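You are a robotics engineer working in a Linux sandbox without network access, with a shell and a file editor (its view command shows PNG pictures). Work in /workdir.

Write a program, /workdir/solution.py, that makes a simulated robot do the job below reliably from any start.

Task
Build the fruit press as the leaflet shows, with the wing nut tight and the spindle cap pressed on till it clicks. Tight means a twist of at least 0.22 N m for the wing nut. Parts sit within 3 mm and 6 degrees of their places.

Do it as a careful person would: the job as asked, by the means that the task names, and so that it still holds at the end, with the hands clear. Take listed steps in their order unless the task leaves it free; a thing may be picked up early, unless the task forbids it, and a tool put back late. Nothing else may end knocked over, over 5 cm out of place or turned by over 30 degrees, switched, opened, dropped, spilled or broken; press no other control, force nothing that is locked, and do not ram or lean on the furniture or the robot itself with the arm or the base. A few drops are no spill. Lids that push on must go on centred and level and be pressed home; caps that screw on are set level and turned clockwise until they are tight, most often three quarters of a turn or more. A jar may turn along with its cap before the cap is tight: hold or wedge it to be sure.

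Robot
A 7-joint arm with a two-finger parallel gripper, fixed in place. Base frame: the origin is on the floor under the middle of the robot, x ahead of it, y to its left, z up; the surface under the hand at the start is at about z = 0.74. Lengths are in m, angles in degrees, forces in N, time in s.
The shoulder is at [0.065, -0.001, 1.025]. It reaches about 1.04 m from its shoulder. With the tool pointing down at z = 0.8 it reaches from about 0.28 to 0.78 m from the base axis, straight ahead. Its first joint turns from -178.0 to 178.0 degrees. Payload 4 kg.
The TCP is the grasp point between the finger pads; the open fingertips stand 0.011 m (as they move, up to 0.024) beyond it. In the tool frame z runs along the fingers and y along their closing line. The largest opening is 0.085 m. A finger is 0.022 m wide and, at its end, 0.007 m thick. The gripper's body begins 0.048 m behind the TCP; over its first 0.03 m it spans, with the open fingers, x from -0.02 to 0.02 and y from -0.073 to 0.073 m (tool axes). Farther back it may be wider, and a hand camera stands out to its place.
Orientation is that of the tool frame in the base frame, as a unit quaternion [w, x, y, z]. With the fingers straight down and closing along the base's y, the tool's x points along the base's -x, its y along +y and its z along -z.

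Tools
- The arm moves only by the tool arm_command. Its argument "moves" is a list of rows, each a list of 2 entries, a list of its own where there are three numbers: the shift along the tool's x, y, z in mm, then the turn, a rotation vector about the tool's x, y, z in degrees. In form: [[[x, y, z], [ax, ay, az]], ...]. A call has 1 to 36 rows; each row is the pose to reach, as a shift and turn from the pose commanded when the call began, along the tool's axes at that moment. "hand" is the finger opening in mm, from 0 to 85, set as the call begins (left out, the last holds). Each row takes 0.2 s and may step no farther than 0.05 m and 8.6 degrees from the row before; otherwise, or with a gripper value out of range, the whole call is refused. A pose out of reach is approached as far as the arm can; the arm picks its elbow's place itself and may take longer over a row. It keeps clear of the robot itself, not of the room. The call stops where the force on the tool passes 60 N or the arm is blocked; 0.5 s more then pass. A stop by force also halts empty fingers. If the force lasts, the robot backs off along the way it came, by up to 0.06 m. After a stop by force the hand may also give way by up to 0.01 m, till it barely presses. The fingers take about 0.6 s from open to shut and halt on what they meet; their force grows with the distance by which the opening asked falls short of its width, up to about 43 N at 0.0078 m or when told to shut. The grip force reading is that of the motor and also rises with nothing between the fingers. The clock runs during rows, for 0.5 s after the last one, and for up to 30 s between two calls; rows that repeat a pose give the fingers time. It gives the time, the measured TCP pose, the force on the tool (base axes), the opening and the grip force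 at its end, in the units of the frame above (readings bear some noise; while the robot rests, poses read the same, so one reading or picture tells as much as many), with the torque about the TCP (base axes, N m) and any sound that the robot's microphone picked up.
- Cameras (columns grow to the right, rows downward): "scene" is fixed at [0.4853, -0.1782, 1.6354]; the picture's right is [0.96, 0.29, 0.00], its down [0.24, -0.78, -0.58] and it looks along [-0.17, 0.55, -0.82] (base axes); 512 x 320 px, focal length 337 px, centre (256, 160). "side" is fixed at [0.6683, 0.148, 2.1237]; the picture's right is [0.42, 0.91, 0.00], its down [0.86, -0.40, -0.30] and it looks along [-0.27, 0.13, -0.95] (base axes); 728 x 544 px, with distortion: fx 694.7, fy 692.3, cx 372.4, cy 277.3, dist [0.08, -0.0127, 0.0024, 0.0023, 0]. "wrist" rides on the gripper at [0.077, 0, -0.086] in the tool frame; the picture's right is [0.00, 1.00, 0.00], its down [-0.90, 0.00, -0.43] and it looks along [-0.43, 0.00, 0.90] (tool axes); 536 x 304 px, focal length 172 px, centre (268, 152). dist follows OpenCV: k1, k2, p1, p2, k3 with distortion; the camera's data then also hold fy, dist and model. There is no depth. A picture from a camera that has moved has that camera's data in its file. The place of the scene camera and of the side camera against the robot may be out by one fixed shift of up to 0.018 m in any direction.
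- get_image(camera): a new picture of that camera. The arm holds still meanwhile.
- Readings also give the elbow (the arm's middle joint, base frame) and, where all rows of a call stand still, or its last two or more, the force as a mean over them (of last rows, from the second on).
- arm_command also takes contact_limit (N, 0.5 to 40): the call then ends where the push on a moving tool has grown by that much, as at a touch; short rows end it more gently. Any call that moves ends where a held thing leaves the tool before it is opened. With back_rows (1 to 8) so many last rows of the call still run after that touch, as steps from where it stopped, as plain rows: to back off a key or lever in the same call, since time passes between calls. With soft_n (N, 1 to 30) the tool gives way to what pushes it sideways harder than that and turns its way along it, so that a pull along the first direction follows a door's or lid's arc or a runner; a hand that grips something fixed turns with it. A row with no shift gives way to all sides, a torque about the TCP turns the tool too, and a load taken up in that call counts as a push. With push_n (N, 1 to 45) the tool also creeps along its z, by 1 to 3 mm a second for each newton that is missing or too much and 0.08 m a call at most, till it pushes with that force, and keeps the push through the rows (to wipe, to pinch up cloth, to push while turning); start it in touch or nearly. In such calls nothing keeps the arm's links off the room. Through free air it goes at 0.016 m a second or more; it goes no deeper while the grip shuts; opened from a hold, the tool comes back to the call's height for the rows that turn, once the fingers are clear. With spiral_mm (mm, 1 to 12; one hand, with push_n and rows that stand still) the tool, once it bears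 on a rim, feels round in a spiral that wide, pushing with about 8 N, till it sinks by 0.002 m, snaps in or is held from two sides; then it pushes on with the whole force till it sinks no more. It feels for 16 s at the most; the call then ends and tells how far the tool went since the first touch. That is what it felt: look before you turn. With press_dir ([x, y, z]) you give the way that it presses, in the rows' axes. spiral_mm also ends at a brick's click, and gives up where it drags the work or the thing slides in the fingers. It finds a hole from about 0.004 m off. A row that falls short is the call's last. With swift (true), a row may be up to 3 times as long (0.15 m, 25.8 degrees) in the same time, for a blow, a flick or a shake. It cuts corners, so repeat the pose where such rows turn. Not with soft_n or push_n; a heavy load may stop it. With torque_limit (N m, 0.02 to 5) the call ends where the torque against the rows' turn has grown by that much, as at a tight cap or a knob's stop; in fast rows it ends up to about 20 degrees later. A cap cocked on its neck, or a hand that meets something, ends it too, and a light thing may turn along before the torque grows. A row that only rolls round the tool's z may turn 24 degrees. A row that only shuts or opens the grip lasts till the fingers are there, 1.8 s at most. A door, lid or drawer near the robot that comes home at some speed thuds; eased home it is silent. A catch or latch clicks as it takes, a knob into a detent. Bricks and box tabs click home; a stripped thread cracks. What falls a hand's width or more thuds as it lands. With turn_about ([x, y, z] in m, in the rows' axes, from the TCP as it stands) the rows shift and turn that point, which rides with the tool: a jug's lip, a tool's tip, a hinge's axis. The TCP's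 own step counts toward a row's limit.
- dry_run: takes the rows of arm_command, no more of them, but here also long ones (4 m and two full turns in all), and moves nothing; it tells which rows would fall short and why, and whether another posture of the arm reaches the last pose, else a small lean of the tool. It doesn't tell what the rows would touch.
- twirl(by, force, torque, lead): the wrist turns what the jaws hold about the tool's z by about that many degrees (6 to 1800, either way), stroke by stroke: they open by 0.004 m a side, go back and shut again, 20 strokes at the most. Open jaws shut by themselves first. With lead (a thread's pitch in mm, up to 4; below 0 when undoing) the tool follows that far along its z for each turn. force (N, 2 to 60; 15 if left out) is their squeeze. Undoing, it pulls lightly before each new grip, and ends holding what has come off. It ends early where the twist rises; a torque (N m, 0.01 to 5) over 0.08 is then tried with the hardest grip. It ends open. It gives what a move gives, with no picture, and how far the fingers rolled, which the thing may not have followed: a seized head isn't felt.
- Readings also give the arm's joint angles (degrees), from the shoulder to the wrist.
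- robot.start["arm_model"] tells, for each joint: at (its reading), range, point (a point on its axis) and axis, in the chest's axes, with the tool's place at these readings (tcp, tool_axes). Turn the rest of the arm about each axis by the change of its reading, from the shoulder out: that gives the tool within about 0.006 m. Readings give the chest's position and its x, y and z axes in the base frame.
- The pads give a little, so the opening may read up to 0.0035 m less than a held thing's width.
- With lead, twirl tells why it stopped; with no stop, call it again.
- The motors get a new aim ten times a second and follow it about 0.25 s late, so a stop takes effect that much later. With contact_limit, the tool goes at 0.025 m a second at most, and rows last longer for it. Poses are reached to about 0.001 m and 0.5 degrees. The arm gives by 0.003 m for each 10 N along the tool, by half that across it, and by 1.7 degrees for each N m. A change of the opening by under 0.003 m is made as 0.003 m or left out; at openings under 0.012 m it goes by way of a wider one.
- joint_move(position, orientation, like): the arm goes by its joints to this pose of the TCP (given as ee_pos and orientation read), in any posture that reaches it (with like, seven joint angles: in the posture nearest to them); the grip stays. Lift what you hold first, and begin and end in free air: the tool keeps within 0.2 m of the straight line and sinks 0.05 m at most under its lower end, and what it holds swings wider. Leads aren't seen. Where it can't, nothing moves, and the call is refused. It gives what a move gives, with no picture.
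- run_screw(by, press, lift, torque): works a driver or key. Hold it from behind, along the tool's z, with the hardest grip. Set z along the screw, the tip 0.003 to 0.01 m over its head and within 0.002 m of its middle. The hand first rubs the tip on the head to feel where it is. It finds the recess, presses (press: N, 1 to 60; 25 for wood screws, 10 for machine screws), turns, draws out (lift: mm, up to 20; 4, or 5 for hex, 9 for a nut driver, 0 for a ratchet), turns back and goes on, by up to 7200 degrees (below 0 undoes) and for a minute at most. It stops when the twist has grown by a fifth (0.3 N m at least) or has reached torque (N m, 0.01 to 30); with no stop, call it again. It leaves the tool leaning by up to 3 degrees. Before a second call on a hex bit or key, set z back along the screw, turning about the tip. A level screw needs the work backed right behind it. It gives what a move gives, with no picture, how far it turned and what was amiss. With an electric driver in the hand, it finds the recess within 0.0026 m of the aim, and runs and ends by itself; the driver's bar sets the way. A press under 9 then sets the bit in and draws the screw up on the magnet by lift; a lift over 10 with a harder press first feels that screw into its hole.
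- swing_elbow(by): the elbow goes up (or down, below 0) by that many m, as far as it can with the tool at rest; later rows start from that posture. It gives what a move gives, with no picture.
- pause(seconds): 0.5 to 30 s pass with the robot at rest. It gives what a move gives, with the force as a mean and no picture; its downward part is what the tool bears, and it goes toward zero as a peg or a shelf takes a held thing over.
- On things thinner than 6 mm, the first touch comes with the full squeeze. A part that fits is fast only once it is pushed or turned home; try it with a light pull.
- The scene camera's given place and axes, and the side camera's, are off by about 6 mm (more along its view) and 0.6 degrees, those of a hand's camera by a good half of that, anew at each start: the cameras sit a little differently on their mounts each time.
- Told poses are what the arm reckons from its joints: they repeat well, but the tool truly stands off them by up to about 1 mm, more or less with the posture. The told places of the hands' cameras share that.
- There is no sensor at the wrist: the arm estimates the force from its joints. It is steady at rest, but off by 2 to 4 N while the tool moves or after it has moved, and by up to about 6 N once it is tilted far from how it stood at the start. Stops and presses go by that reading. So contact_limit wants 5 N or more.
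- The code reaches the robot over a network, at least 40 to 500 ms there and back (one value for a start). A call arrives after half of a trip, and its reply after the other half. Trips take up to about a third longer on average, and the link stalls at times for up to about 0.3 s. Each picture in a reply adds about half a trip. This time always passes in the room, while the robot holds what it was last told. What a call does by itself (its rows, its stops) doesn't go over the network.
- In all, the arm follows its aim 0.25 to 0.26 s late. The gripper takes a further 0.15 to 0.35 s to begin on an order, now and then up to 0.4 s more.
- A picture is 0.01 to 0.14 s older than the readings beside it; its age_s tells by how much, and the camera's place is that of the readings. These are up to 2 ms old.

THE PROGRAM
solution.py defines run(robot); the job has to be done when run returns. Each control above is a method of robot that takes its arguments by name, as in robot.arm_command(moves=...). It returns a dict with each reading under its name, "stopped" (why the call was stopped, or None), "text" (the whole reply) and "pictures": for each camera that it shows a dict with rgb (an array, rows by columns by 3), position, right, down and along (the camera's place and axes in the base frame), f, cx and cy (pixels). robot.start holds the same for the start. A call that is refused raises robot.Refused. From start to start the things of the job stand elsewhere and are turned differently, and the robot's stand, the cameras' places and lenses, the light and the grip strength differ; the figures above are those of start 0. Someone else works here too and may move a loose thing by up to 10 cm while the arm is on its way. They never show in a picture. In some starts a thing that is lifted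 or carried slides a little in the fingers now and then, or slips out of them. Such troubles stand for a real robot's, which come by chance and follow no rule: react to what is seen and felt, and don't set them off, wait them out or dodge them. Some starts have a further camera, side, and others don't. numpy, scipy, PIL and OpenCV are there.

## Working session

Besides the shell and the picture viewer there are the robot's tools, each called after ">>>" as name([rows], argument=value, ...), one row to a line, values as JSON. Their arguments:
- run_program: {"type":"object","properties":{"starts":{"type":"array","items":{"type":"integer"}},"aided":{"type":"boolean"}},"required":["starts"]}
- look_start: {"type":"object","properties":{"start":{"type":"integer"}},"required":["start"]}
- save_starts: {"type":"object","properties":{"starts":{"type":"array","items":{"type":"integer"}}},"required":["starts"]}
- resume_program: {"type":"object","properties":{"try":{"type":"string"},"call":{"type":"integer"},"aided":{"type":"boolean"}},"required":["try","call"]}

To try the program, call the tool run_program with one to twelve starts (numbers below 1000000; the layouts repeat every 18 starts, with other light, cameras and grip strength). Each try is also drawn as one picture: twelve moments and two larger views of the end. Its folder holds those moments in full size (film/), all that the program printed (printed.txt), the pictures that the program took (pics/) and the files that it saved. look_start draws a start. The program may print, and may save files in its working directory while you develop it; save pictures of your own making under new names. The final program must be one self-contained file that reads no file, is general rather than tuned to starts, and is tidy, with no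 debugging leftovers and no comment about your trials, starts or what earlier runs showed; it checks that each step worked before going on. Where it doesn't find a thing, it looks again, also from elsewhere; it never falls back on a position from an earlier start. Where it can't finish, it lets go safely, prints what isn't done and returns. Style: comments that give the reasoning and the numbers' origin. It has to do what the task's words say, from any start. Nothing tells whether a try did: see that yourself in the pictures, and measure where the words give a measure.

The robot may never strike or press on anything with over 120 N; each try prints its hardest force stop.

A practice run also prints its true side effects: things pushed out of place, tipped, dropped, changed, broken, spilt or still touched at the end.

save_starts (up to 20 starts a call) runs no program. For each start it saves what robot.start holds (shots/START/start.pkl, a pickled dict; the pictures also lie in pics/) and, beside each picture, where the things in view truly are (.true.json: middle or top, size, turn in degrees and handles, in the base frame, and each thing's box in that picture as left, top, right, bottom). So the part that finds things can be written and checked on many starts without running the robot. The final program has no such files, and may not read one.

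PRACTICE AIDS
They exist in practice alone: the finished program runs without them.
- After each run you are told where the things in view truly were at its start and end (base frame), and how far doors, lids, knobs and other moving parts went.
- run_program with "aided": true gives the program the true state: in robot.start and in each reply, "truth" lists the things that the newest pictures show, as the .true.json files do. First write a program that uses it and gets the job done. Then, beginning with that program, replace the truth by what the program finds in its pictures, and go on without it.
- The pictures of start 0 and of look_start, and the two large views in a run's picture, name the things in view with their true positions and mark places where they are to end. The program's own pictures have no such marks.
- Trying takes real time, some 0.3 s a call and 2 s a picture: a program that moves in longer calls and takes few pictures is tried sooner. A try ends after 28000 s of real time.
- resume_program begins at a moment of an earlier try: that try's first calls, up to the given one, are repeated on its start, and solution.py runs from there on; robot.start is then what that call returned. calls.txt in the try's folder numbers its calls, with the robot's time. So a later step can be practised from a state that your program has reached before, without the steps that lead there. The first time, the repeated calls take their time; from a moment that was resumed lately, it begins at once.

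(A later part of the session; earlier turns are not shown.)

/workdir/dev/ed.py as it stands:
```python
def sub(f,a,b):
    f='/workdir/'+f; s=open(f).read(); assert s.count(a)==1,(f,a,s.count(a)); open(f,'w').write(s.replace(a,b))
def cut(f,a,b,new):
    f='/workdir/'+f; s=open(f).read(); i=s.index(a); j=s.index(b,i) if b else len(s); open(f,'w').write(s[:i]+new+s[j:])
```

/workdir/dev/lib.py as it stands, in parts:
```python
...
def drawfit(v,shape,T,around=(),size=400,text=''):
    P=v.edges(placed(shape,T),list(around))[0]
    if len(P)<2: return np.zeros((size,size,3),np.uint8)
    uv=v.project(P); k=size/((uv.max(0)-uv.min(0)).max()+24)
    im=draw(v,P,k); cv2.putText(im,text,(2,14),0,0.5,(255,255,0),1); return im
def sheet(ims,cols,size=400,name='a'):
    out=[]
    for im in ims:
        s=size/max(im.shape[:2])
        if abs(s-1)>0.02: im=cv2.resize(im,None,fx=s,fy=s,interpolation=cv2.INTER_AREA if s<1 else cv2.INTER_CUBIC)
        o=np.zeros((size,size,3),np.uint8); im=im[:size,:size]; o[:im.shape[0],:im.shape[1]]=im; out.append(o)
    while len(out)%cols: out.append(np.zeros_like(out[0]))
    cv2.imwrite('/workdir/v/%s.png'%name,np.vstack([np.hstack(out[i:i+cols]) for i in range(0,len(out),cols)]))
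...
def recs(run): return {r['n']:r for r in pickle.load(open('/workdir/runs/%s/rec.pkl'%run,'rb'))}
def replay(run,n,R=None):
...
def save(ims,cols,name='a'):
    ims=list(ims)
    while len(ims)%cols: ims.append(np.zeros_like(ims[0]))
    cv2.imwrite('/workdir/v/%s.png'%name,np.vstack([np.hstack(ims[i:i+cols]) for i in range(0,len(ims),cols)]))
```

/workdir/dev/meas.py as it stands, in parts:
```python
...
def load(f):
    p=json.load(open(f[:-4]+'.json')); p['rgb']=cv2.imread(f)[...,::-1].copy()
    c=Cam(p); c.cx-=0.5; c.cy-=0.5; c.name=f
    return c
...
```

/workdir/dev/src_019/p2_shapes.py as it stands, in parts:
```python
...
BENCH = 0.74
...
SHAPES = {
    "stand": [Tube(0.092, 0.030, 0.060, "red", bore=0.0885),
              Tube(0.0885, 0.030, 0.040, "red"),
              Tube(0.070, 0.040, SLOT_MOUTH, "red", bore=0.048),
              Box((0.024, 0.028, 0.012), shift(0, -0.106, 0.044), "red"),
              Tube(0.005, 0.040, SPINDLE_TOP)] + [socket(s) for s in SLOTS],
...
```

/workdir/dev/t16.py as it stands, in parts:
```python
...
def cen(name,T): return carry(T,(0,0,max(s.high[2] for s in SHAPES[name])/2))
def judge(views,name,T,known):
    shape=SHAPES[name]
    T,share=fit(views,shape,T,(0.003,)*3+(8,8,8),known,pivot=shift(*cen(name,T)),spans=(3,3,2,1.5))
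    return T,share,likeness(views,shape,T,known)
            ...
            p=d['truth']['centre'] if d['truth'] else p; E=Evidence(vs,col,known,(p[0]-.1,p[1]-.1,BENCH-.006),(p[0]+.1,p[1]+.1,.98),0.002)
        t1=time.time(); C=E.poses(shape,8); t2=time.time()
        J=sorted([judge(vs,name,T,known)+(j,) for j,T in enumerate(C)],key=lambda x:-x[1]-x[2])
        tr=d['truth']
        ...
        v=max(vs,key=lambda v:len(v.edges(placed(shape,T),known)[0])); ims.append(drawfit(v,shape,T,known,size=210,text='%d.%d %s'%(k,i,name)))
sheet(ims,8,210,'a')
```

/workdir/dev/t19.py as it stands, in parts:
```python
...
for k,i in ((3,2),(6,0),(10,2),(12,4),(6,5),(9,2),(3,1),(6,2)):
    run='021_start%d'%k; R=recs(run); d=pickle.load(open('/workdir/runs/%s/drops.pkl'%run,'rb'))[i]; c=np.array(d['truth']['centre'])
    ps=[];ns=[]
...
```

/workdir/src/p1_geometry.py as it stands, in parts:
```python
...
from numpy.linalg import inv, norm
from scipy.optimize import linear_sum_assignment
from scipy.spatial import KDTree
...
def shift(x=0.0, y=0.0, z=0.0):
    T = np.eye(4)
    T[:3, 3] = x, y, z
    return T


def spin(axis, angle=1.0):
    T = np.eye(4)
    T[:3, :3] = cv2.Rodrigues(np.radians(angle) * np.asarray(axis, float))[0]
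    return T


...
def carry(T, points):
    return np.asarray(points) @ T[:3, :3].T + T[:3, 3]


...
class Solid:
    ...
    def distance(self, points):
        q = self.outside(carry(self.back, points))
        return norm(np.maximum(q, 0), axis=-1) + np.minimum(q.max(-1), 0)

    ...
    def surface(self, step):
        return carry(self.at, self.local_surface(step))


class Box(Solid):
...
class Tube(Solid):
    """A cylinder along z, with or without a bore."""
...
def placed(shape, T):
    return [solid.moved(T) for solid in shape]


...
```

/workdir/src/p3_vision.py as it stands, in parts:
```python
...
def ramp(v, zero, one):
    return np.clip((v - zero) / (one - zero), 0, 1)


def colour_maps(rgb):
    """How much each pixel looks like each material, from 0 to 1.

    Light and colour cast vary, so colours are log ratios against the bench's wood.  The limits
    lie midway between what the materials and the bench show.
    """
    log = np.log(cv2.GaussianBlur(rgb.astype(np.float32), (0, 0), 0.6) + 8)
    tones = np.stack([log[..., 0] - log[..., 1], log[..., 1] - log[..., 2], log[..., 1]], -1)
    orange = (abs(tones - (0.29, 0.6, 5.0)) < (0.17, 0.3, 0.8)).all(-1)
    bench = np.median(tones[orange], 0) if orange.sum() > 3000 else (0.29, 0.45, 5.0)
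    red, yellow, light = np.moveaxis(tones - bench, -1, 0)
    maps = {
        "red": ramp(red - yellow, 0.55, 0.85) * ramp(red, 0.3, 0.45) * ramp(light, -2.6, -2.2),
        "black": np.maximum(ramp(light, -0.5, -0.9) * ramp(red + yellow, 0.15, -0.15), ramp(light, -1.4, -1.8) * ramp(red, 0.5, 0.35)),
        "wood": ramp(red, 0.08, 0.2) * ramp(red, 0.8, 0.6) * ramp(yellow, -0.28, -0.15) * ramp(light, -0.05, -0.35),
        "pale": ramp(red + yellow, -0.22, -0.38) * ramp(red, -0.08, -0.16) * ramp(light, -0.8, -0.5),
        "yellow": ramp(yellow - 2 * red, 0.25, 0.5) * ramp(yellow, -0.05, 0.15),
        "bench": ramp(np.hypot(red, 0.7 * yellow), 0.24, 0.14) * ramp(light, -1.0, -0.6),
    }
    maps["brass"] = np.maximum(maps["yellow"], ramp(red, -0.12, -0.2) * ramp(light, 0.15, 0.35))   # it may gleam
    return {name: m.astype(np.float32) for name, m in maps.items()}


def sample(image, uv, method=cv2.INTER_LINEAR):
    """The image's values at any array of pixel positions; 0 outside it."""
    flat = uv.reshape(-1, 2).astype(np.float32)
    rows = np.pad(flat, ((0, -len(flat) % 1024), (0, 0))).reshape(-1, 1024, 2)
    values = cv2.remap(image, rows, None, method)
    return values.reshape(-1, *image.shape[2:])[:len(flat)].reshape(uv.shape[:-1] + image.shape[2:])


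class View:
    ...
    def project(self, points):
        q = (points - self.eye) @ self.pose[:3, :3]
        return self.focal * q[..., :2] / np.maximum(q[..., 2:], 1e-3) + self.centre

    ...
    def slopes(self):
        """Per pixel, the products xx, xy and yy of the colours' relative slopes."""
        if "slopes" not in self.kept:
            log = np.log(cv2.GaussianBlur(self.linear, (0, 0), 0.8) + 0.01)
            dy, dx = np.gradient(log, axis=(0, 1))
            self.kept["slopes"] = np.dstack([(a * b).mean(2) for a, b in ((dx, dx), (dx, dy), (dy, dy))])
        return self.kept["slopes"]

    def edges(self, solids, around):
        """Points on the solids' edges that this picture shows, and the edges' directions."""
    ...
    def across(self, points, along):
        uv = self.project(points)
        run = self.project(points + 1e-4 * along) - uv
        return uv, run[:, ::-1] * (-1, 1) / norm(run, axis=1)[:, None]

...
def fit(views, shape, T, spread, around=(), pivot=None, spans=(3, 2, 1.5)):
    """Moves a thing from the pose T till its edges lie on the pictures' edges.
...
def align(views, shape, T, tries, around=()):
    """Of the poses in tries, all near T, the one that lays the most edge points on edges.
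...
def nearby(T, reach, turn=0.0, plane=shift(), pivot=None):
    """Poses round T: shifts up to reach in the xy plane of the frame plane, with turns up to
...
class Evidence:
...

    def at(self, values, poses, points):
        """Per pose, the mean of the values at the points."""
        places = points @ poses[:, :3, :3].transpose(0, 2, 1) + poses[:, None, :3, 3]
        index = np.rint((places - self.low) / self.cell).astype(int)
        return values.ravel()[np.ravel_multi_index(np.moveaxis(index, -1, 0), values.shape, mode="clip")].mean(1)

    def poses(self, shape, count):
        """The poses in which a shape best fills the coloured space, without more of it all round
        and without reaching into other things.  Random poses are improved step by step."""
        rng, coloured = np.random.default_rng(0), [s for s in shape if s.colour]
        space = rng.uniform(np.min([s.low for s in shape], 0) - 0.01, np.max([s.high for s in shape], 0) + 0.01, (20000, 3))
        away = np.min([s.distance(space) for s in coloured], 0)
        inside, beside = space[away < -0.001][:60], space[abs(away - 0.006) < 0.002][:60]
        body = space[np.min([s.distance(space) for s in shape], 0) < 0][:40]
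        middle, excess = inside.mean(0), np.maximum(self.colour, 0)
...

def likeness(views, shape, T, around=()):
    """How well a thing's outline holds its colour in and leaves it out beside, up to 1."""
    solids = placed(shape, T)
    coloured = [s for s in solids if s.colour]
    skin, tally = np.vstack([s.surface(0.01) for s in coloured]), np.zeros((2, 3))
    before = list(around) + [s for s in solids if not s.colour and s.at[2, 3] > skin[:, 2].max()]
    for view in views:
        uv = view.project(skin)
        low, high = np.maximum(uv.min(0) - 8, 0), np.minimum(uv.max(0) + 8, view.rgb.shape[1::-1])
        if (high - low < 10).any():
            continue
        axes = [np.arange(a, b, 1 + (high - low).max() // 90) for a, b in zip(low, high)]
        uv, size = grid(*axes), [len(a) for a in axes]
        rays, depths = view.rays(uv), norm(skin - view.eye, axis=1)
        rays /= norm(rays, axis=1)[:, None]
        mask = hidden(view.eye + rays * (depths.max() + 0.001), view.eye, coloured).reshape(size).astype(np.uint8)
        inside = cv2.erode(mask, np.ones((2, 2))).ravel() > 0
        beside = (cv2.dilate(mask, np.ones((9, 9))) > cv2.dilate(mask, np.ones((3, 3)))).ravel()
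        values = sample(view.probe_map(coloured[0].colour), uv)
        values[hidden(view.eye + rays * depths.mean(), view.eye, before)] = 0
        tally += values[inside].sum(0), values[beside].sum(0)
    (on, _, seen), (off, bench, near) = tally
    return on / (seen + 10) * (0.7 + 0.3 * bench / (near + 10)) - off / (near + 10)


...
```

```bash
cd /workdir/dev; cat > p.py <<'EOF'
from ed import *
f='src/p3_vision.py'
sub(f,'''    maps["brass"] =''','''    # Oak that faces the light is only 0.055 ruddier than the bench round it.  Shadows and grain
    # change this mix of the three tones least, by about 0.01.
    timber = ramp(red, -0.16, -0.1) * ramp(yellow - 0.2 * red, -0.28, -0.18) * ramp(red - yellow, 0.6, 0.45) * ramp(light, -2.6, -2.2)
    ruddy, usual = cv2.GaussianBlur(red - 0.32 * yellow + 0.15 * light, (0, 0), 0.7), 0
    for limit in (0.08, 0.03, 0.03):
        weight = timber * (ruddy - usual < limit)
        usual = cv2.blur(ruddy * weight, (41, 41)) / (cv2.blur(weight, (41, 41)) + 0.05)
    maps["wood"] = np.maximum(maps["wood"], timber * ramp(ruddy - usual, 0.015, 0.04))
    maps["brass"] =''')
sub(f,'''

    def at(self, values, poses, points):
        """Per pose, the mean of the values at the points."""''','''
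        self.room = distance_transform_edt(~self.taken) * cell

    def at(self, values, poses, points):
        """Per pose, the values at the points."""''')
sub(f,'''mode="clip")].mean(1)''','''mode="clip")]''')
cut(f,'''    def poses(self, shape, count)''','def likeness','''    def poses(self, shape, count, lie=None):
        """The poses in which a shape best fills the coloured space, without more of it all round,
        resting on something but not reaching into it.  Random poses are improved step by step.
        With lie, only the poses in which it lies like that on the bench are tried."""
        rng, coloured = np.random.default_rng(0), [s for s in shape if s.colour]
        space = rng.uniform(np.min([s.low for s in shape], 0) - 0.01, np.max([s.high for s in shape], 0) + 0.01, (20000, 3))
        away = np.min([s.distance(space) for s in coloured], 0)
        inside, beside = space[away < -0.001][:50], space[abs(away - 0.006) < 0.002][:50]
        skin = rng.choice(np.vstack([s.surface(0.004) for s in shape if not s.hollow]), 50)
        middle, excess = inside.mean(0), np.maximum(self.colour, 0)
        levers = np.sqrt((inside - middle).var(0) @ (1 - np.eye(3)))   # how far a turn about each axis moves it

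        def score(poses):
            room = self.at(self.room, poses, skin)
            return (self.at(self.colour, poses, inside).mean(1) - 0.7 * self.at(excess, poses, beside).mean(1)
                    - 2 * self.at(self.taken, poses, 0.8 * skin + 0.2 * middle).mean(1) - ramp(room.min(1), 0.005, 0.025))

        seeds = self.cells[((self.colour > 0.3) & ~self.taken & (self.room < 0.06)).ravel()]
        if not len(seeds):
            return []
        poses = np.tile(np.eye(4), (40000, 1, 1))
        poses[:, :3, :3] = Rotation.random(len(poses), rng).as_matrix()
        if lie is not None:
            poses[:, :3, :3] = Rotation.from_rotvec(rng.uniform(0, 2 * np.pi, (len(poses), 1)) * Z).as_matrix() @ lie[:3, :3]
        poses[:, :3, 3] = rng.choice(seeds, len(poses)) - (poses[:, :3, :3] @ rng.choice(inside, len(poses))[..., None])[..., 0]
        if lie is not None:
            poses[:, 2, 3] = BENCH + lie[2, 3]
        poses = poses[np.argsort(-score(poses))[:400 if lie is None else 100]]
        for step in np.geomspace(0.3 * levers.max() + 0.002, 0.001, 14):
            shifts, turns = rng.normal(0, step / 2, (2, len(poses) * 20, 3)) * (np.arange(len(poses) * 20) % 20 > 0)[:, None]
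            if lie is not None:
                shifts, turns = shifts - np.outer(shifts @ lie[2, :3], lie[2, :3]), np.outer(turns[:, 0] / levers.max(), lie[2, :3]) * levers
            moves = np.tile(np.eye(4), (len(shifts), 1, 1))
            moves[:, :3, :3], moves[:, :3, 3] = Rotation.from_rotvec(turns / levers).as_matrix(), shifts
            tried = np.repeat(poses, 20, 0) @ shift(*middle) @ moves @ shift(*-middle)
            scores = score(tried).reshape(len(poses), 20)
            poses, scores = tried[20 * np.arange(len(poses)) + scores.argmax(1)], scores.max(1)
        found, outline = [], KDTree(np.vstack([s.surface(0.002) for s in shape if not s.hollow]))
        for T in poses[np.argsort(-scores)[:(scores > 0).sum()]]:
            # Poses count as one if they cover the same space.
            if len(found) < count and all(outline.query(carry(inv(P) @ T, skin))[0].max() > 0.004 for P in found):
                found.append(T)
        return found


''')
sub('src/p1_geometry.py','from scipy.optimize','from scipy.ndimage import distance_transform_edt\nfrom scipy.optimize')
f='dev/t16.py'
sub(f,"C=E.poses(shape,8)","C=[(T,0) for T in E.poses(shape,12)]+[(T,1) for L in lies(name) for T in E.poses(shape,3,L)]")
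sub(f,"judge(vs,name,T,known)+(j,) for j,T in enumerate(C)","judge(vs,name,T,known,l)+(j,) for j,(T,l) in enumerate(C)")
cut(f,"def judge","ims=[]",'''def lies(name):
    out=[]
    for R in {'stave':[spin(Y,90),spin(X,90)],'block':[shift(),spin(X,90)],'collar':[shift(),spin(X,90)],'cap':[shift(),spin(X,90),spin(X,180)],'hoop':[shift(),spin(X,180)]}.get(name,[shift()]):
        out.append(shift(z=-min(s.low[2] for s in placed(SHAPES[name],R)))@R)
    return out
def judge(views,name,T,known,l):
    shape=SHAPES[name]
    if l: T=align(views,shape,T,nearby(T,0.005,8,pivot=cen(name,T)),known)
    T,share=fit(views,shape,T,(0.003,0.003,0,0,0,8) if l else (0.003,)*3+(8,8,8),known,pivot=shift(*cen(name,T)),spans=(3,3,2,1.5))
    return T,share,likeness(views,shape,T,known)
''')
sub(f,"sheet(ims,8,210,'a')","sheet(ims,8,210,'a' if sys.argv[2]=='1' else 'b')")
EOF
python3 p.py; (python3 t16.py wide 1 3 4 > /tmp/a.txt 2>&1 & python3 t16.py wide 6 9 10 12 > /tmp/b.txt 2>&1; wait); cat /tmp/a.txt /tmp/b.txt
```

```text
1 0 stave  1.7 1.8 2.1 5:0.71/0.60 2:0.54/0.56 1:0.56/0.52 [0.409 0.455 0.83 ] 180 ([0, 0, 1], 0)
1 1 stave  1.1 1.8 2.1 8:0.35/0.28 7:0.33/0.28 5:0.33/0.23 [0.304 0.447 0.759] 102 
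1 2 stave  1.1 1.7 2.4 4:0.57/0.56 11:0.47/0.60 6:0.50/0.43 [0.36  0.54  0.807] 82 ([-1, 0, 7], 79)
1 3 collar 0.6 1.7 1.1 12:0.91/0.73 15:0.47/0.44 14:0.53/0.37 [0.176 0.58  0.745] 0 ([0, 0, 0], 0)
1 4 nut    0.6 1.6 1.4 6:0.60/0.65 9:0.60/0.64 7:0.58/0.67 [0.362 0.261 0.754] 96 
1 5 cap    0.5 2.3 1.3 4:0.85/0.90 1:0.84/0.90 3:0.85/0.89 [0.671 0.31  0.747] 176 
3 0 disc   0.8 1.3 2.1 12:0.90/0.91 13:0.90/0.91 9:0.37/0.62 [0.302 0.44  0.752] 0 ([0, 0, 0], 0)
3 1 stave  1.6 1.9 2.5 8:0.54/0.73 1:0.45/0.65 11:0.45/0.65 [0.639 0.26  0.771] 89 ([-1, -1, 4], 90)
3 2 stave  1.1 2.3 1.9 12:0.61/0.83 6:0.43/0.85 2:0.42/0.64 [0.427 0.287 0.745] 90 ([0, 0, 0], 90)
3 3 hoop   0.5 2.3 2.1 11:0.50/0.43 7:0.35/0.26 0:0.34/0.26 [0.438 0.508 0.852] 48 ([0, 0, -1], 48)
3 4 plate  0.5 1.6 1.7 3:0.76/0.83 11:0.76/0.83 4:0.76/0.83 [0.564 0.28  0.799] 23 ([1, 0, 0], 24)
3 5 block  0.6 2.0 1.9 17:0.52/0.43 15:0.49/0.44 14:0.35/0.22 [0.486 0.589 0.756] 90 ([67, 66, -161], 7)
3 6 collar 0.4 2.0 1.4 12:0.74/0.75 14:0.43/0.53 15:0.39/0.51 [0.35  0.25  0.745] 0 ([0, -1, 0], 0)
3 7 nut    0.5 1.5 1.4 4:0.50/0.67 12:0.46/0.71 0:0.46/0.70 [0.603 0.374 0.752] 5 
3 8 cap    1.5 2.5 1.1 5:0.32/0.63 11:0.23/0.72 9:0.30/0.61 [0.419 0.524 0.957] 131 
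4 0 disc   0.9 1.5 2.3 14:0.92/0.96 12:0.92/0.96 13:0.92/0.96 [0.392 0.652 0.752] 0 ([0, -1, 0], 0)
4 1 stave  0.5 1.9 2.3 9:0.53/0.31 8:0.52/0.27 11:0.44/0.27 [0.701 0.303 0.759] 87 ([157, 19, -35], 4)
4 2 stave  0.8 1.9 2.5 1:0.86/0.60 12:0.73/0.63 14:0.73/0.63 [0.544 0.284 0.793] 176 
4 3 stave  0.5 1.8 2.2 17:0.58/0.16 8:0.63/0.06 15:0.50/0.16 [0.449 0.524 0.751] 90 ([286, -68, -42], 9)
4 4 stave  0.8 2.1 2.2 2:0.51/0.43 8:0.54/0.36 9:0.52/0.32 [0.555 0.488 0.755] 71 ([-46, 142, -38], 0)
4 5 hoop   0.8 1.8 4.1 4:0.65/0.60 5:0.65/0.60 3:0.64/0.60 [0.336 0.566 0.752] 1 ([0, 0, 2], 1)
4 6 plate  0.8 1.6 1.8 7:0.79/0.86 4:0.79/0.86 6:0.79/0.86 [0.582 0.38  0.823] 26 ([0, 0, 1], 27)
4 7 block  0.5 2.0 2.3 4:0.92/0.83 0:0.92/0.83 6:0.92/0.83 [0.579 0.14  0.75 ] 1 ([0, 0, 0], 0)
4 8 collar 0.8 2.1 1.5 12:0.90/0.84 10:0.89/0.84 5:0.88/0.84 [0.32  0.556 0.745] 0 ([0, 0, 0], 0)
4 9 nut    1.1 1.7 1.9 7:0.44/0.58 9:0.43/0.58 0:0.45/0.54 [0.466 0.455 0.944] 3 
4 10 cap    1.1 2.6 1.5 7:0.88/0.94 4:0.85/0.94 1:0.85/0.93 [0.345 0.311 0.747] 176 
6 0 stave  1.7 1.9 2.1 12:0.84/0.95 0:0.63/0.76 7:0.63/0.73 [0.419 0.404 0.745] 90 ([0, -1, 0], 90)
6 1 stave  0.5 1.9 2.0 5:0.51/0.35 0:0.47/0.30 4:0.43/0.33 [0.303 0.636 0.765] 63 
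6 2 stave  0.8 1.9 2.2 9:0.72/0.64 6:0.70/0.63 4:0.67/0.62 [0.122 0.617 0.771] 90 ([0, -1, 4], 90)
6 3 stave  0.8 2.1 2.0 1:0.77/0.59 10:0.76/0.59 0:0.75/0.59 [0.371 0.603 0.83 ] 180 ([0, -1, 1], 0)
6 4 stave  1.0 1.8 2.2 10:0.72/0.57 1:0.57/0.46 4:0.60/0.43 [0.34  0.589 0.834] 33 ([0, 0, 1], 33)
6 5 stave  0.8 2.1 1.8 15:0.81/0.84 3:0.80/0.83 11:0.81/0.83 [0.346 0.434 0.751] 90 ([0, -1, 0], 90)
6 6 stave  0.4 1.9 2.2 10:0.57/0.51 7:0.55/0.53 11:0.57/0.46 [0.085 0.559 0.802] 162 ([19, 18, 9], 0)
6 7 stave  0.5 1.8 2.2 10:0.81/0.70 8:0.75/0.66 3:0.72/0.66 [0.253 0.638 0.78 ] 41 ([1, 0, -1], 42)
6 8 collar 0.9 1.9 1.5 12:0.81/0.56 14:0.54/0.30 15:0.51/0.29 [0.363 0.419 0.745] 0 ([0, -1, 0], 180)
6 9 nut    0.9 1.4 1.5 7:0.32/0.64 0:0.33/0.63 9:0.39/0.57 [0.339 0.556 0.895] 70 
6 10 cap    1.4 2.3 1.5 9:0.80/0.72 5:0.73/0.71 8:0.63/0.71 [0.363 0.552 0.896] 179 
9 0 disc   0.6 1.5 2.2 12:1.00/0.54 14:1.00/0.54 13:0.85/0.50 [0.415 0.444 0.752] 0 ([15, 0, -57], 2)
9 1 stave  0.5 1.9 2.3 11:0.31/0.38 1:0.40/0.28 8:0.34/0.34 [0.395 0.525 0.766] 87 ([-197, 266, -27], 0)
9 2 stave  0.5 2.0 2.1 15:0.88/0.57 17:0.88/0.57 16:0.87/0.57 [0.442 0.306 0.751] 90 ([-1, -1, 0], 90)
9 3 stave  0.5 2.0 2.6 9:0.75/0.54 6:0.74/0.54 0:0.74/0.54 [0.452 0.519 0.808] 92 ([0, -1, 0], 89)
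9 4 stave  0.5 2.1 2.1 3:0.57/0.44 6:0.44/0.36 11:0.51/0.27 [0.463 0.421 0.816] 73 ([0, -1, 2], 107)
9 5 stave  0.8 2.2 2.0 15:0.72/0.41 1:0.48/0.43 4:0.51/0.35 [0.341 0.441 0.751] 90 ([-153, 147, -15], 90)
9 6 hoop   0.7 2.1 4.4 2:0.70/0.48 6:0.69/0.48 0:0.68/0.48 [0.106 0.614 0.749] 2 ([1, -2, 1], 0)
9 7 plate  0.4 1.5 1.6 2:0.80/0.75 10:0.79/0.75 8:0.79/0.75 [0.555 0.215 0.805] 0 ([0, 0, 1], 0)
9 8 collar 0.5 2.3 1.5 12:0.80/0.49 14:0.64/0.39 7:0.57/0.44 [0.348 0.599 0.745] 0 ([1, -1, 0], 0)
9 9 nut    0.5 1.4 1.4 8:0.48/0.62 9:0.45/0.62 6:0.47/0.59 [0.459 0.451 0.945] 1 
9 10 cap    0.8 2.3 1.3 7:0.87/0.76 16:0.78/0.75 5:0.74/0.77 [0.215 0.338 0.747] 172 
10 0 stave  1.2 1.9 2.7 2:0.65/0.48 4:0.73/0.39 5:0.52/0.51 [0.49  0.454 0.841] 0 ([-1, 0, 12], 0)
10 1 stave  0.6 1.9 2.2 0:0.60/0.57 1:0.50/0.49 11:0.60/0.39 [0.568 0.351 0.804] 2 ([0, 1, 11], 0)
10 2 stave  0.6 2.0 2.6 13:0.76/0.77 12:0.76/0.77 14:0.75/0.77 [0.27  0.402 0.745] 90 ([0, -1, 0], 90)
10 3 plate  0.4 1.5 1.4 5:0.86/0.82 1:0.86/0.82 9:0.85/0.82 [0.652 0.055 0.782] 0 ([-1, 0, 0], 0)
10 4 collar 0.5 1.9 1.4 6:0.91/0.79 12:0.89/0.78 7:0.91/0.77 [0.406 0.322 0.745] 180 ([0, 0, 0], 0)
10 5 cap    0.6 2.5 1.6 1:0.61/0.78 7:0.37/0.67 5:0.30/0.71 [0.433 0.444 0.957] 1 
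12 0 stave  0.6 2.0 2.3 1:0.72/0.59 4:0.72/0.59 0:0.72/0.59 [0.387 0.571 0.808] 88 ([1, 0, 0], 87)
12 1 stave  0.5 2.0 2.2 1:0.79/0.49 6:0.77/0.49 3:0.76/0.50 [0.294 0.511 0.808] 91 ([0, 0, 0], 89)
12 2 stave  0.5 1.8 1.8 5:0.57/0.49 8:0.56/0.50 3:0.57/0.48 [0.318 0.509 0.84 ] 179 ([37, 4, 38], 89)
12 3 stave  0.5 1.9 2.0 13:0.62/0.57 12:0.62/0.57 14:0.62/0.57 [0.465 0.605 0.745] 90 ([148, 96, -84], 0)
12 4 stave  0.5 1.9 2.1 14:0.65/0.58 0:0.39/0.40 11:0.40/0.38 [0.279 0.698 0.745] 90 ([0, 0, 0], 90)
12 5 collar 0.5 1.9 0.9 4:0.18/0.51 10:0.18/0.40 6:0.23/0.26 [0.179 0.674 0.759] 8 ([-111, 107, -78], 179)
12 6 nut    0.4 1.4 1.6 0:0.41/0.47 4:0.35/0.46 6:0.38/0.37 [0.321 0.567 0.943] 3 
12 7 cap    0.5 2.3 1.0 11:0.33/0.45 0:0.29/0.47 10:0.35/0.40 [0.321 0.567 0.959] 127 
```

View /workdir/v/a.png

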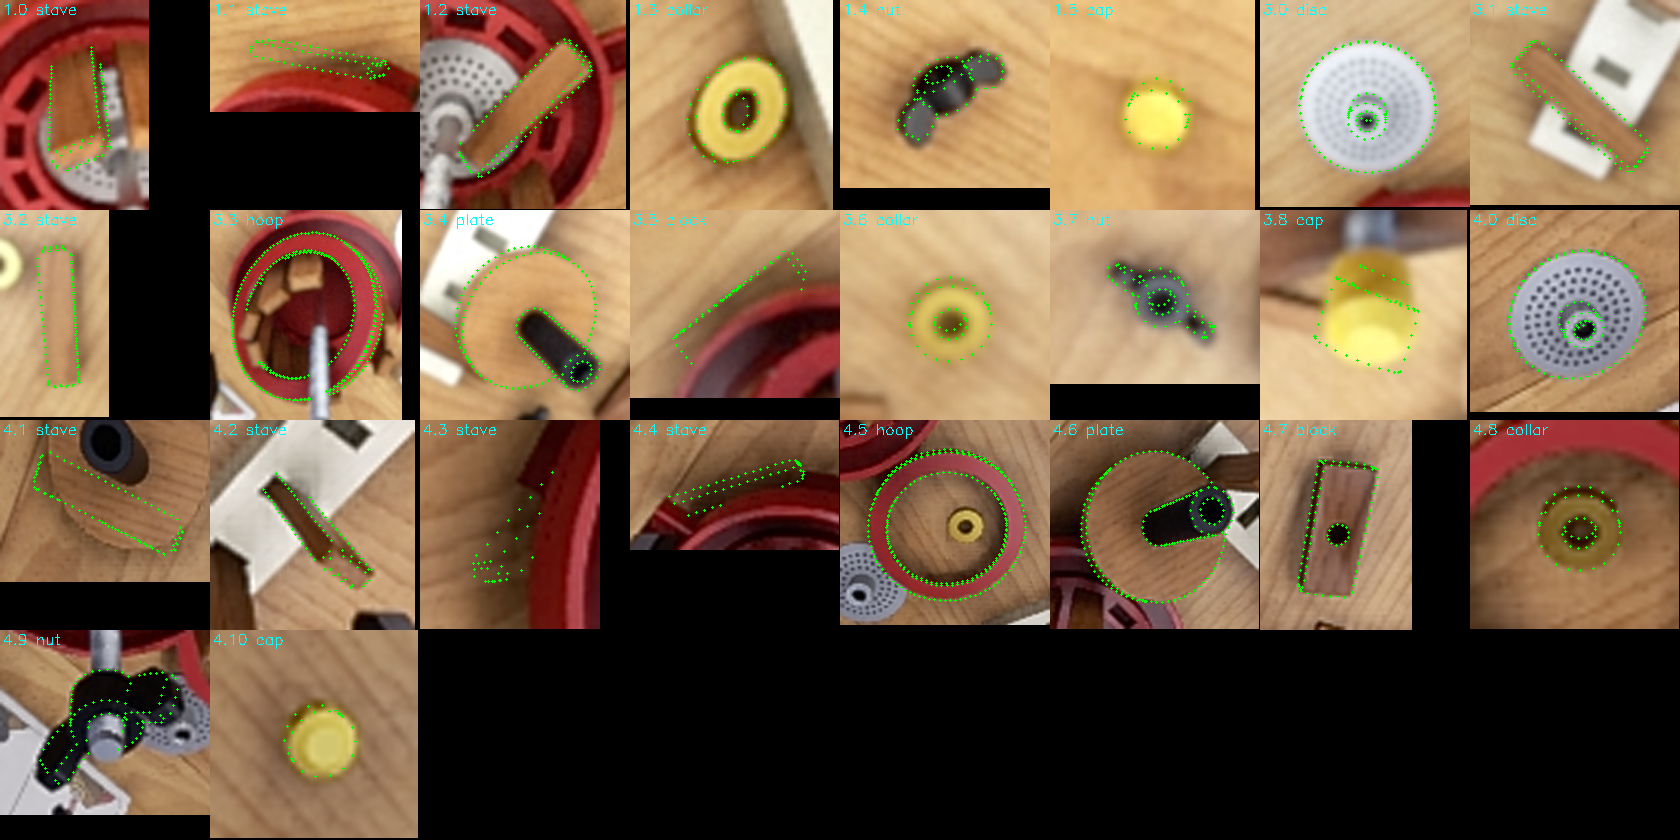

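View /workdir/v/b.png

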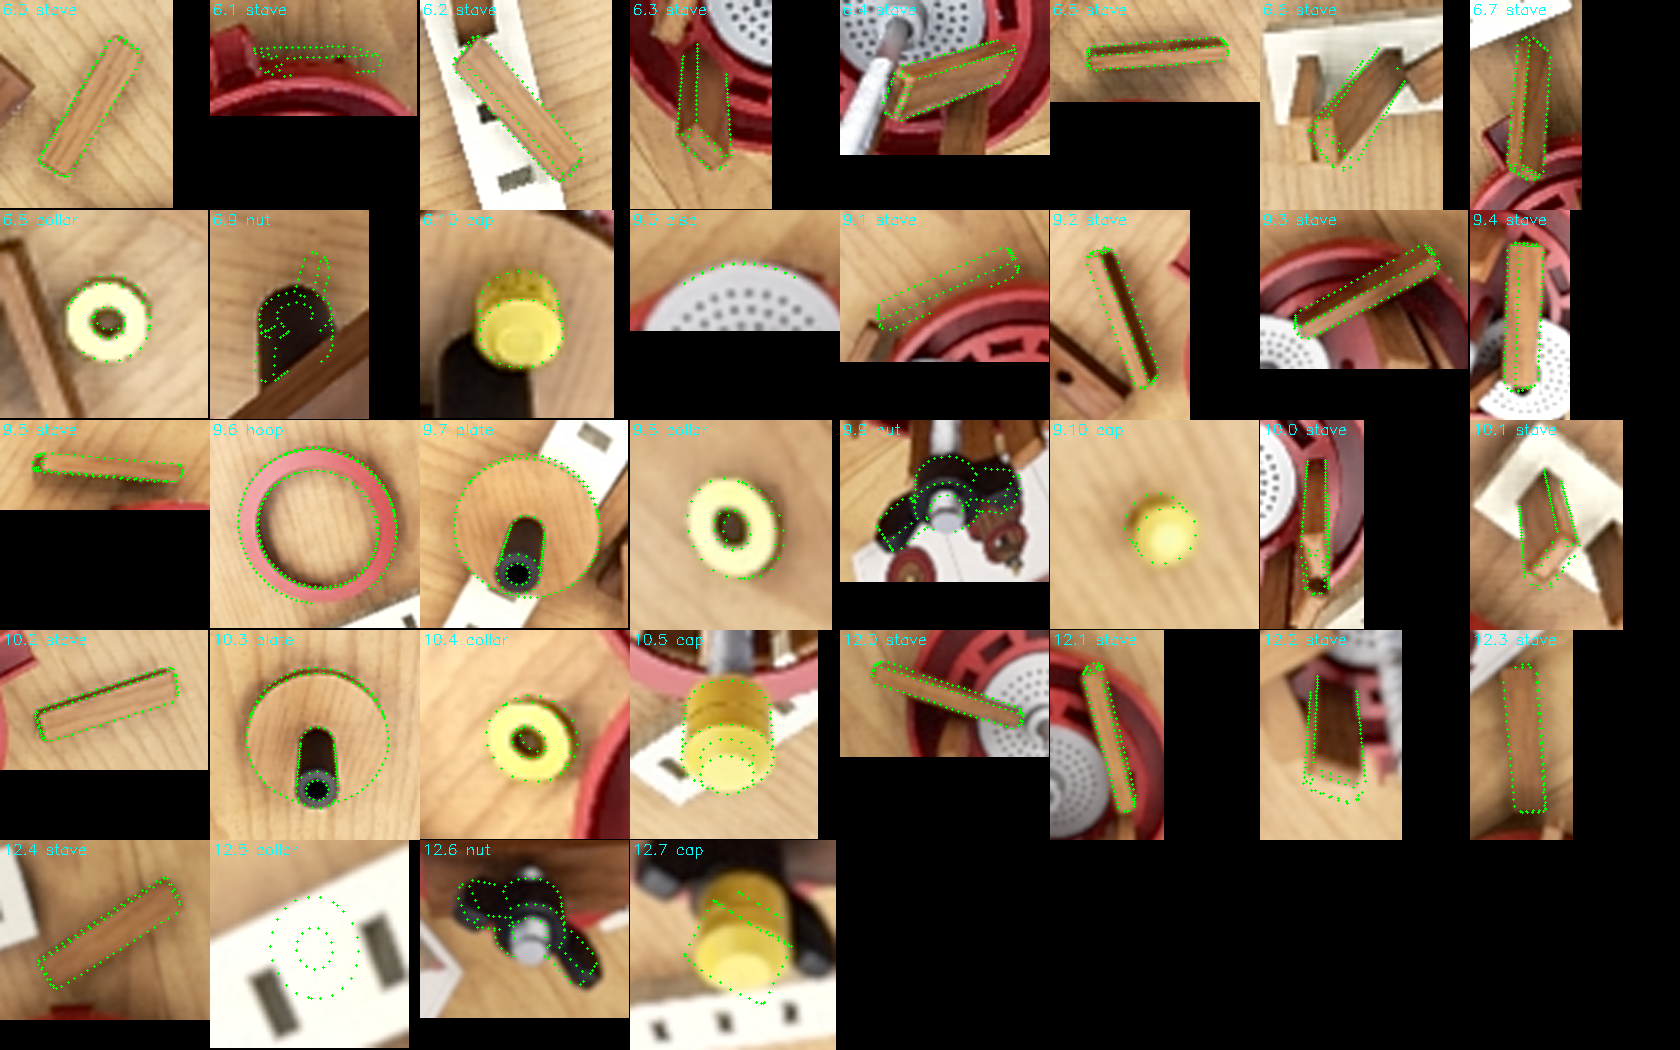

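```bash
cd /workdir/dev; cat > t20.py <<'EOF'
from lib import *
ims=[]
for k,i,c in ((9,9,(0.459,0.451,0.945)),(4,9,(0.466,0.455,0.944)),(10,5,(0.433,0.444,0.957)),(6,10,(0.363,0.552,0.896))):
    run='021_start%d'%k; R=recs(run); d=pickle.load(open('/workdir/runs/%s/drops.pkl'%run,'rb'))[i]
    for n in d['wide'][:3]+d['close'][:3]:
        v,b=replay(run,n,R); u,w=v.project(np.array(c)).round().astype(int); r=int(172*(0.036 if d['name']=='nut' else 0.022)/norm(v.eye-c))
        im=np.pad((255*(v.rgb[...,::-1]/255)**(0.5 if d['name']=='nut' else 1.5)).astype(np.uint8),((200,200),(200,200),(0,0)))[w+200-r:w+200+r,u+200-r:u+200+r]
        ims.append(cv2.resize(im,(280,280),interpolation=cv2.INTER_CUBIC))
save(ims,6)
EOF
python3 t20.py
```

```text
(no output)
```

View /workdir/v/a.png

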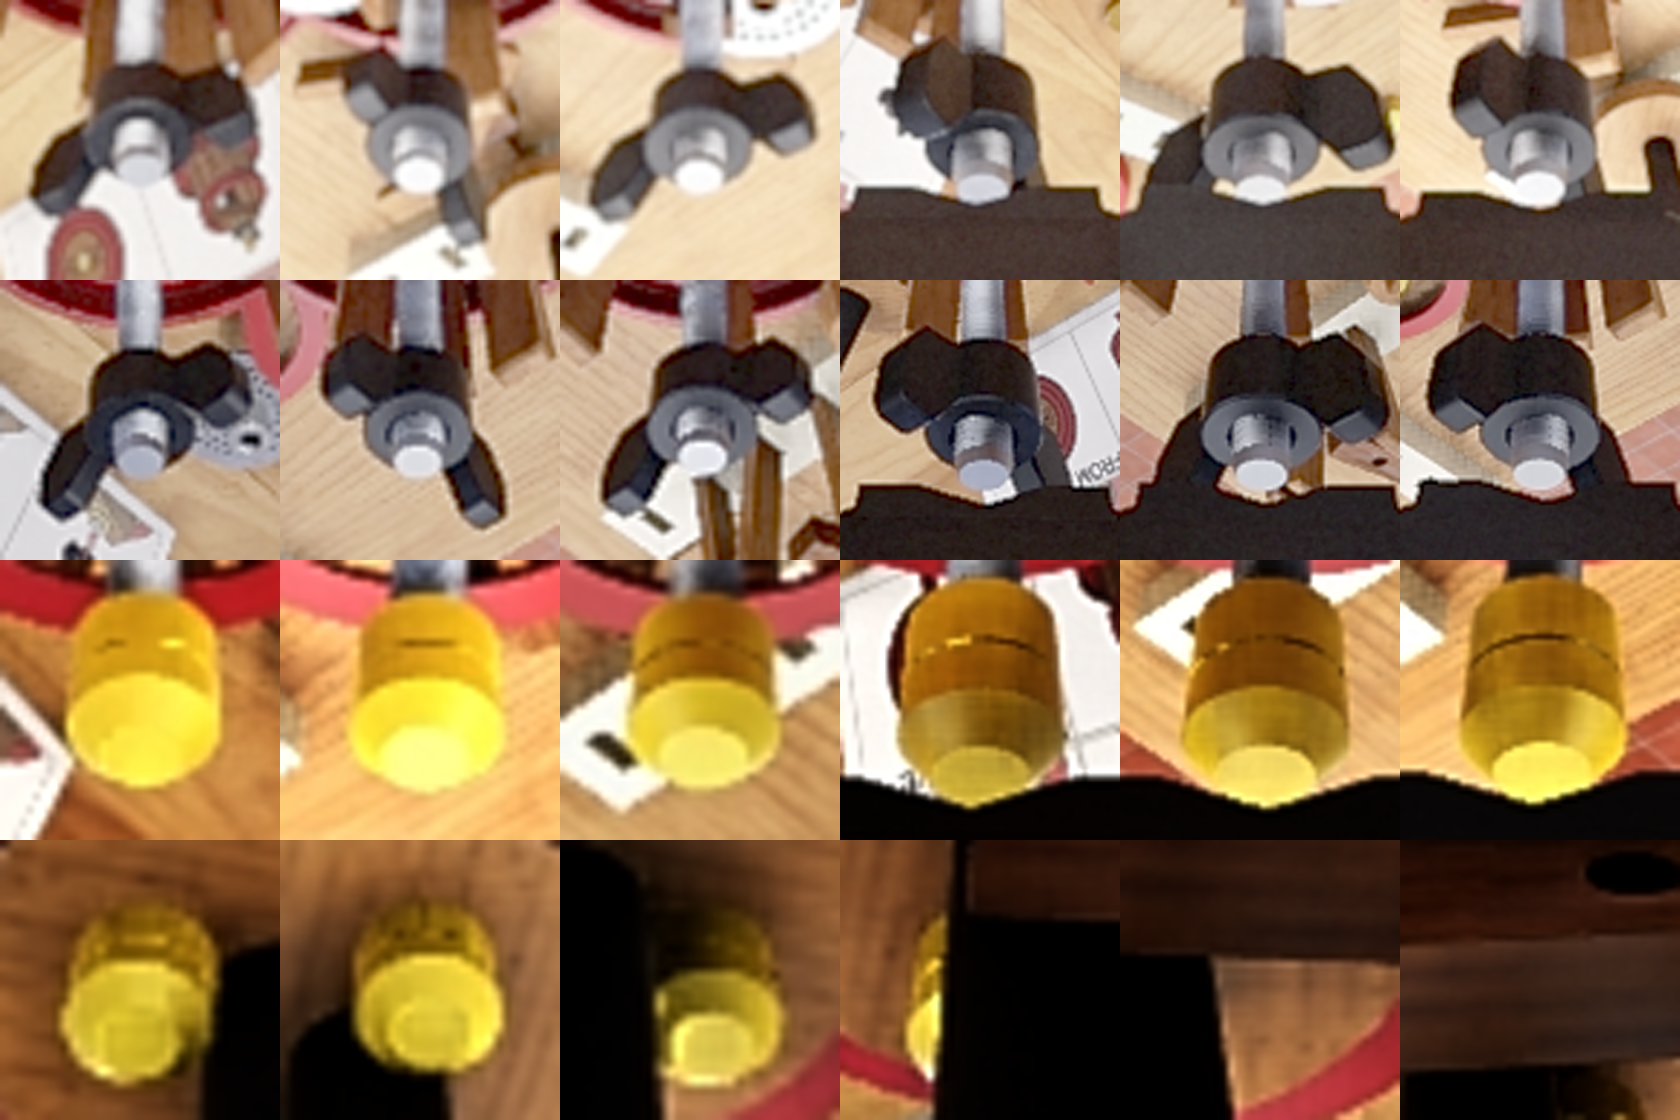

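```bash
cd /workdir/dev; cat > t21.py <<'EOF'
from lib import *
from scipy.optimize import minimize
def data(k,i,which=('wide','close')):
    run='021_start%d'%k; R=recs(run); d=pickle.load(open('/workdir/runs/%s/drops.pkl'%run,'rb'))[i]
    vs=[replay(run,n,R) for w in which for n in d[w]]; return [v[0] for v in vs],vs[0][1]
def energy(vs,shape,T,around):
    e=[]
    for v in vs:
        p,a=v.edges(placed(shape,T),around)
        if len(p)>3:
            uv,n=v.across(p,a); s=sample(v.slopes(),uv); s=np.sqrt(np.maximum((s*np.c_[n[:,0]**2,2*n.prod(1),n[:,1]**2]).sum(1),0)); e.append(s/(s+0.15))
    return np.concatenate(e).mean()
def opt(make,p0,sets,pose):
    def f(x):
        sh=make(p0+x[:len(p0)]); return -sum(energy(vs,sh,pose(T,x[len(p0)+4*j:]),ar)+0.7*likeness(vs[::2],sh,pose(T,x[len(p0)+4*j:]),ar) for j,(vs,T,ar) in enumerate(sets))
    x=np.zeros(len(p0)+4*len(sets)); best=f(x)
    for st in (1,1,0.5,0.5,0.25):
        for i in range(len(x)):
            for s in (st,-st):
                while True:
                    y=x.copy(); y[i]+=s; v=f(y)
                    if v<best-1e-4: x,best=y,v
                    else: break
    print(np.round(p0+x[:len(p0)],2),x[len(p0):],best/len(sets)); sh=make(p0+x[:len(p0)])
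    return [drawfit(v,sh,pose(T,x[len(p0)+4*j:]),ar,size=280) for j,(vs,T,ar) in enumerate(sets) for v in vs[::3]]
pose=lambda T,x:shift(*x[:3]/1000)@T@spin(Z,3*x[3])
ims=[]
if sys.argv[1]=='nut':
    sets=[]
    for k,i in ((9,9),(4,9)):
        vs,b=data(k,i); ar=placed(b.stand.shape[4:5],b.stand.pose)
        T=max((b.stand.pose@shift(z=0.191)@spin(Z,a) for a in range(0,180,3)),key=lambda T:likeness(vs[:4],SHAPES['nut'],T,ar)); sets.append((vs,T,ar))
    def make(p):
        p=p/1000; return [Tube(0.012,0,p[0],"black",bore=p[1])]+[Box(p[2:5],spin(Z,a)@shift(p[5],0,p[6])@spin(Y,-3000*p[7]),"black") for a in (0,180)]
    ims+=opt(make,np.array([14,6.3,18,6.5,14,20,13,10.]),sets,pose)
    def make(p):
        p=p/1000; return [Tube(0.012,0,p[0],"black",bore=p[1])]+[Tube(p[2],-p[3]/2,p[3]/2,"black",at=spin(Z,a)@shift(p[4],0,p[5])@spin(X,90)) for a in (0,180)]
    ims+=opt(make,np.array([14,6.3,9,6.5,20,13.]),sets,pose); sheet(ims,6,280,'a')
else:
    vs,b=data(10,5); ar=[]
    def make(p):
        p=p/1000; return [Tube(p[0],0,p[1],"yellow"),Tube(p[2],p[3]-0.001,p[3],"yellow")]
    ims+=opt(make,np.array([10.5,14,6,18.]),[(vs,b.stand.pose@shift(z=0.206),ar)],pose)
    sets=[]
    for k,i,c in ((9,6,(0.105,0.616)),(4,5,(0.336,0.566))):
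        vs,b=data(k,i,('close',)); sets.append((vs,shift(*c,0.74),[]))
    def make(p):
        p=p/1000; return [Tube(p[0],0,p[1],"red",bore=p[2]),Tube(p[0],p[1],p[3],"red",bore=p[4])]
    ims+=opt(make,np.array([69,13,65,17,53.]),sets[:1],lambda T,x:shift(*x[:2]/1000)@T); sheet(ims,3,560,'b')
EOF
(python3 t21.py nut & python3 t21.py cap; wait)
```

```text
[ 9.5 18.5  6.  18. ] [-1.5   0.   -0.75  1.75] -1.1443538345514814
[68.5  13.5  63.   15.75 54.  ] [ 1.25 -0.5   0.    0.  ] -1.1451341871946759
[16.   6.3 21.5  5.  15.  20.  14.  19.5] [-0.25  0.5   0.   -0.5  -1.    0.    0.   -0.5 ] -1.1652774550822116
[16.    6.3  10.5   7.25 18.5  15.  ] [-0.5   0.25  0.   -0.5  -1.    0.    0.   -0.25] -1.140584955905663
```

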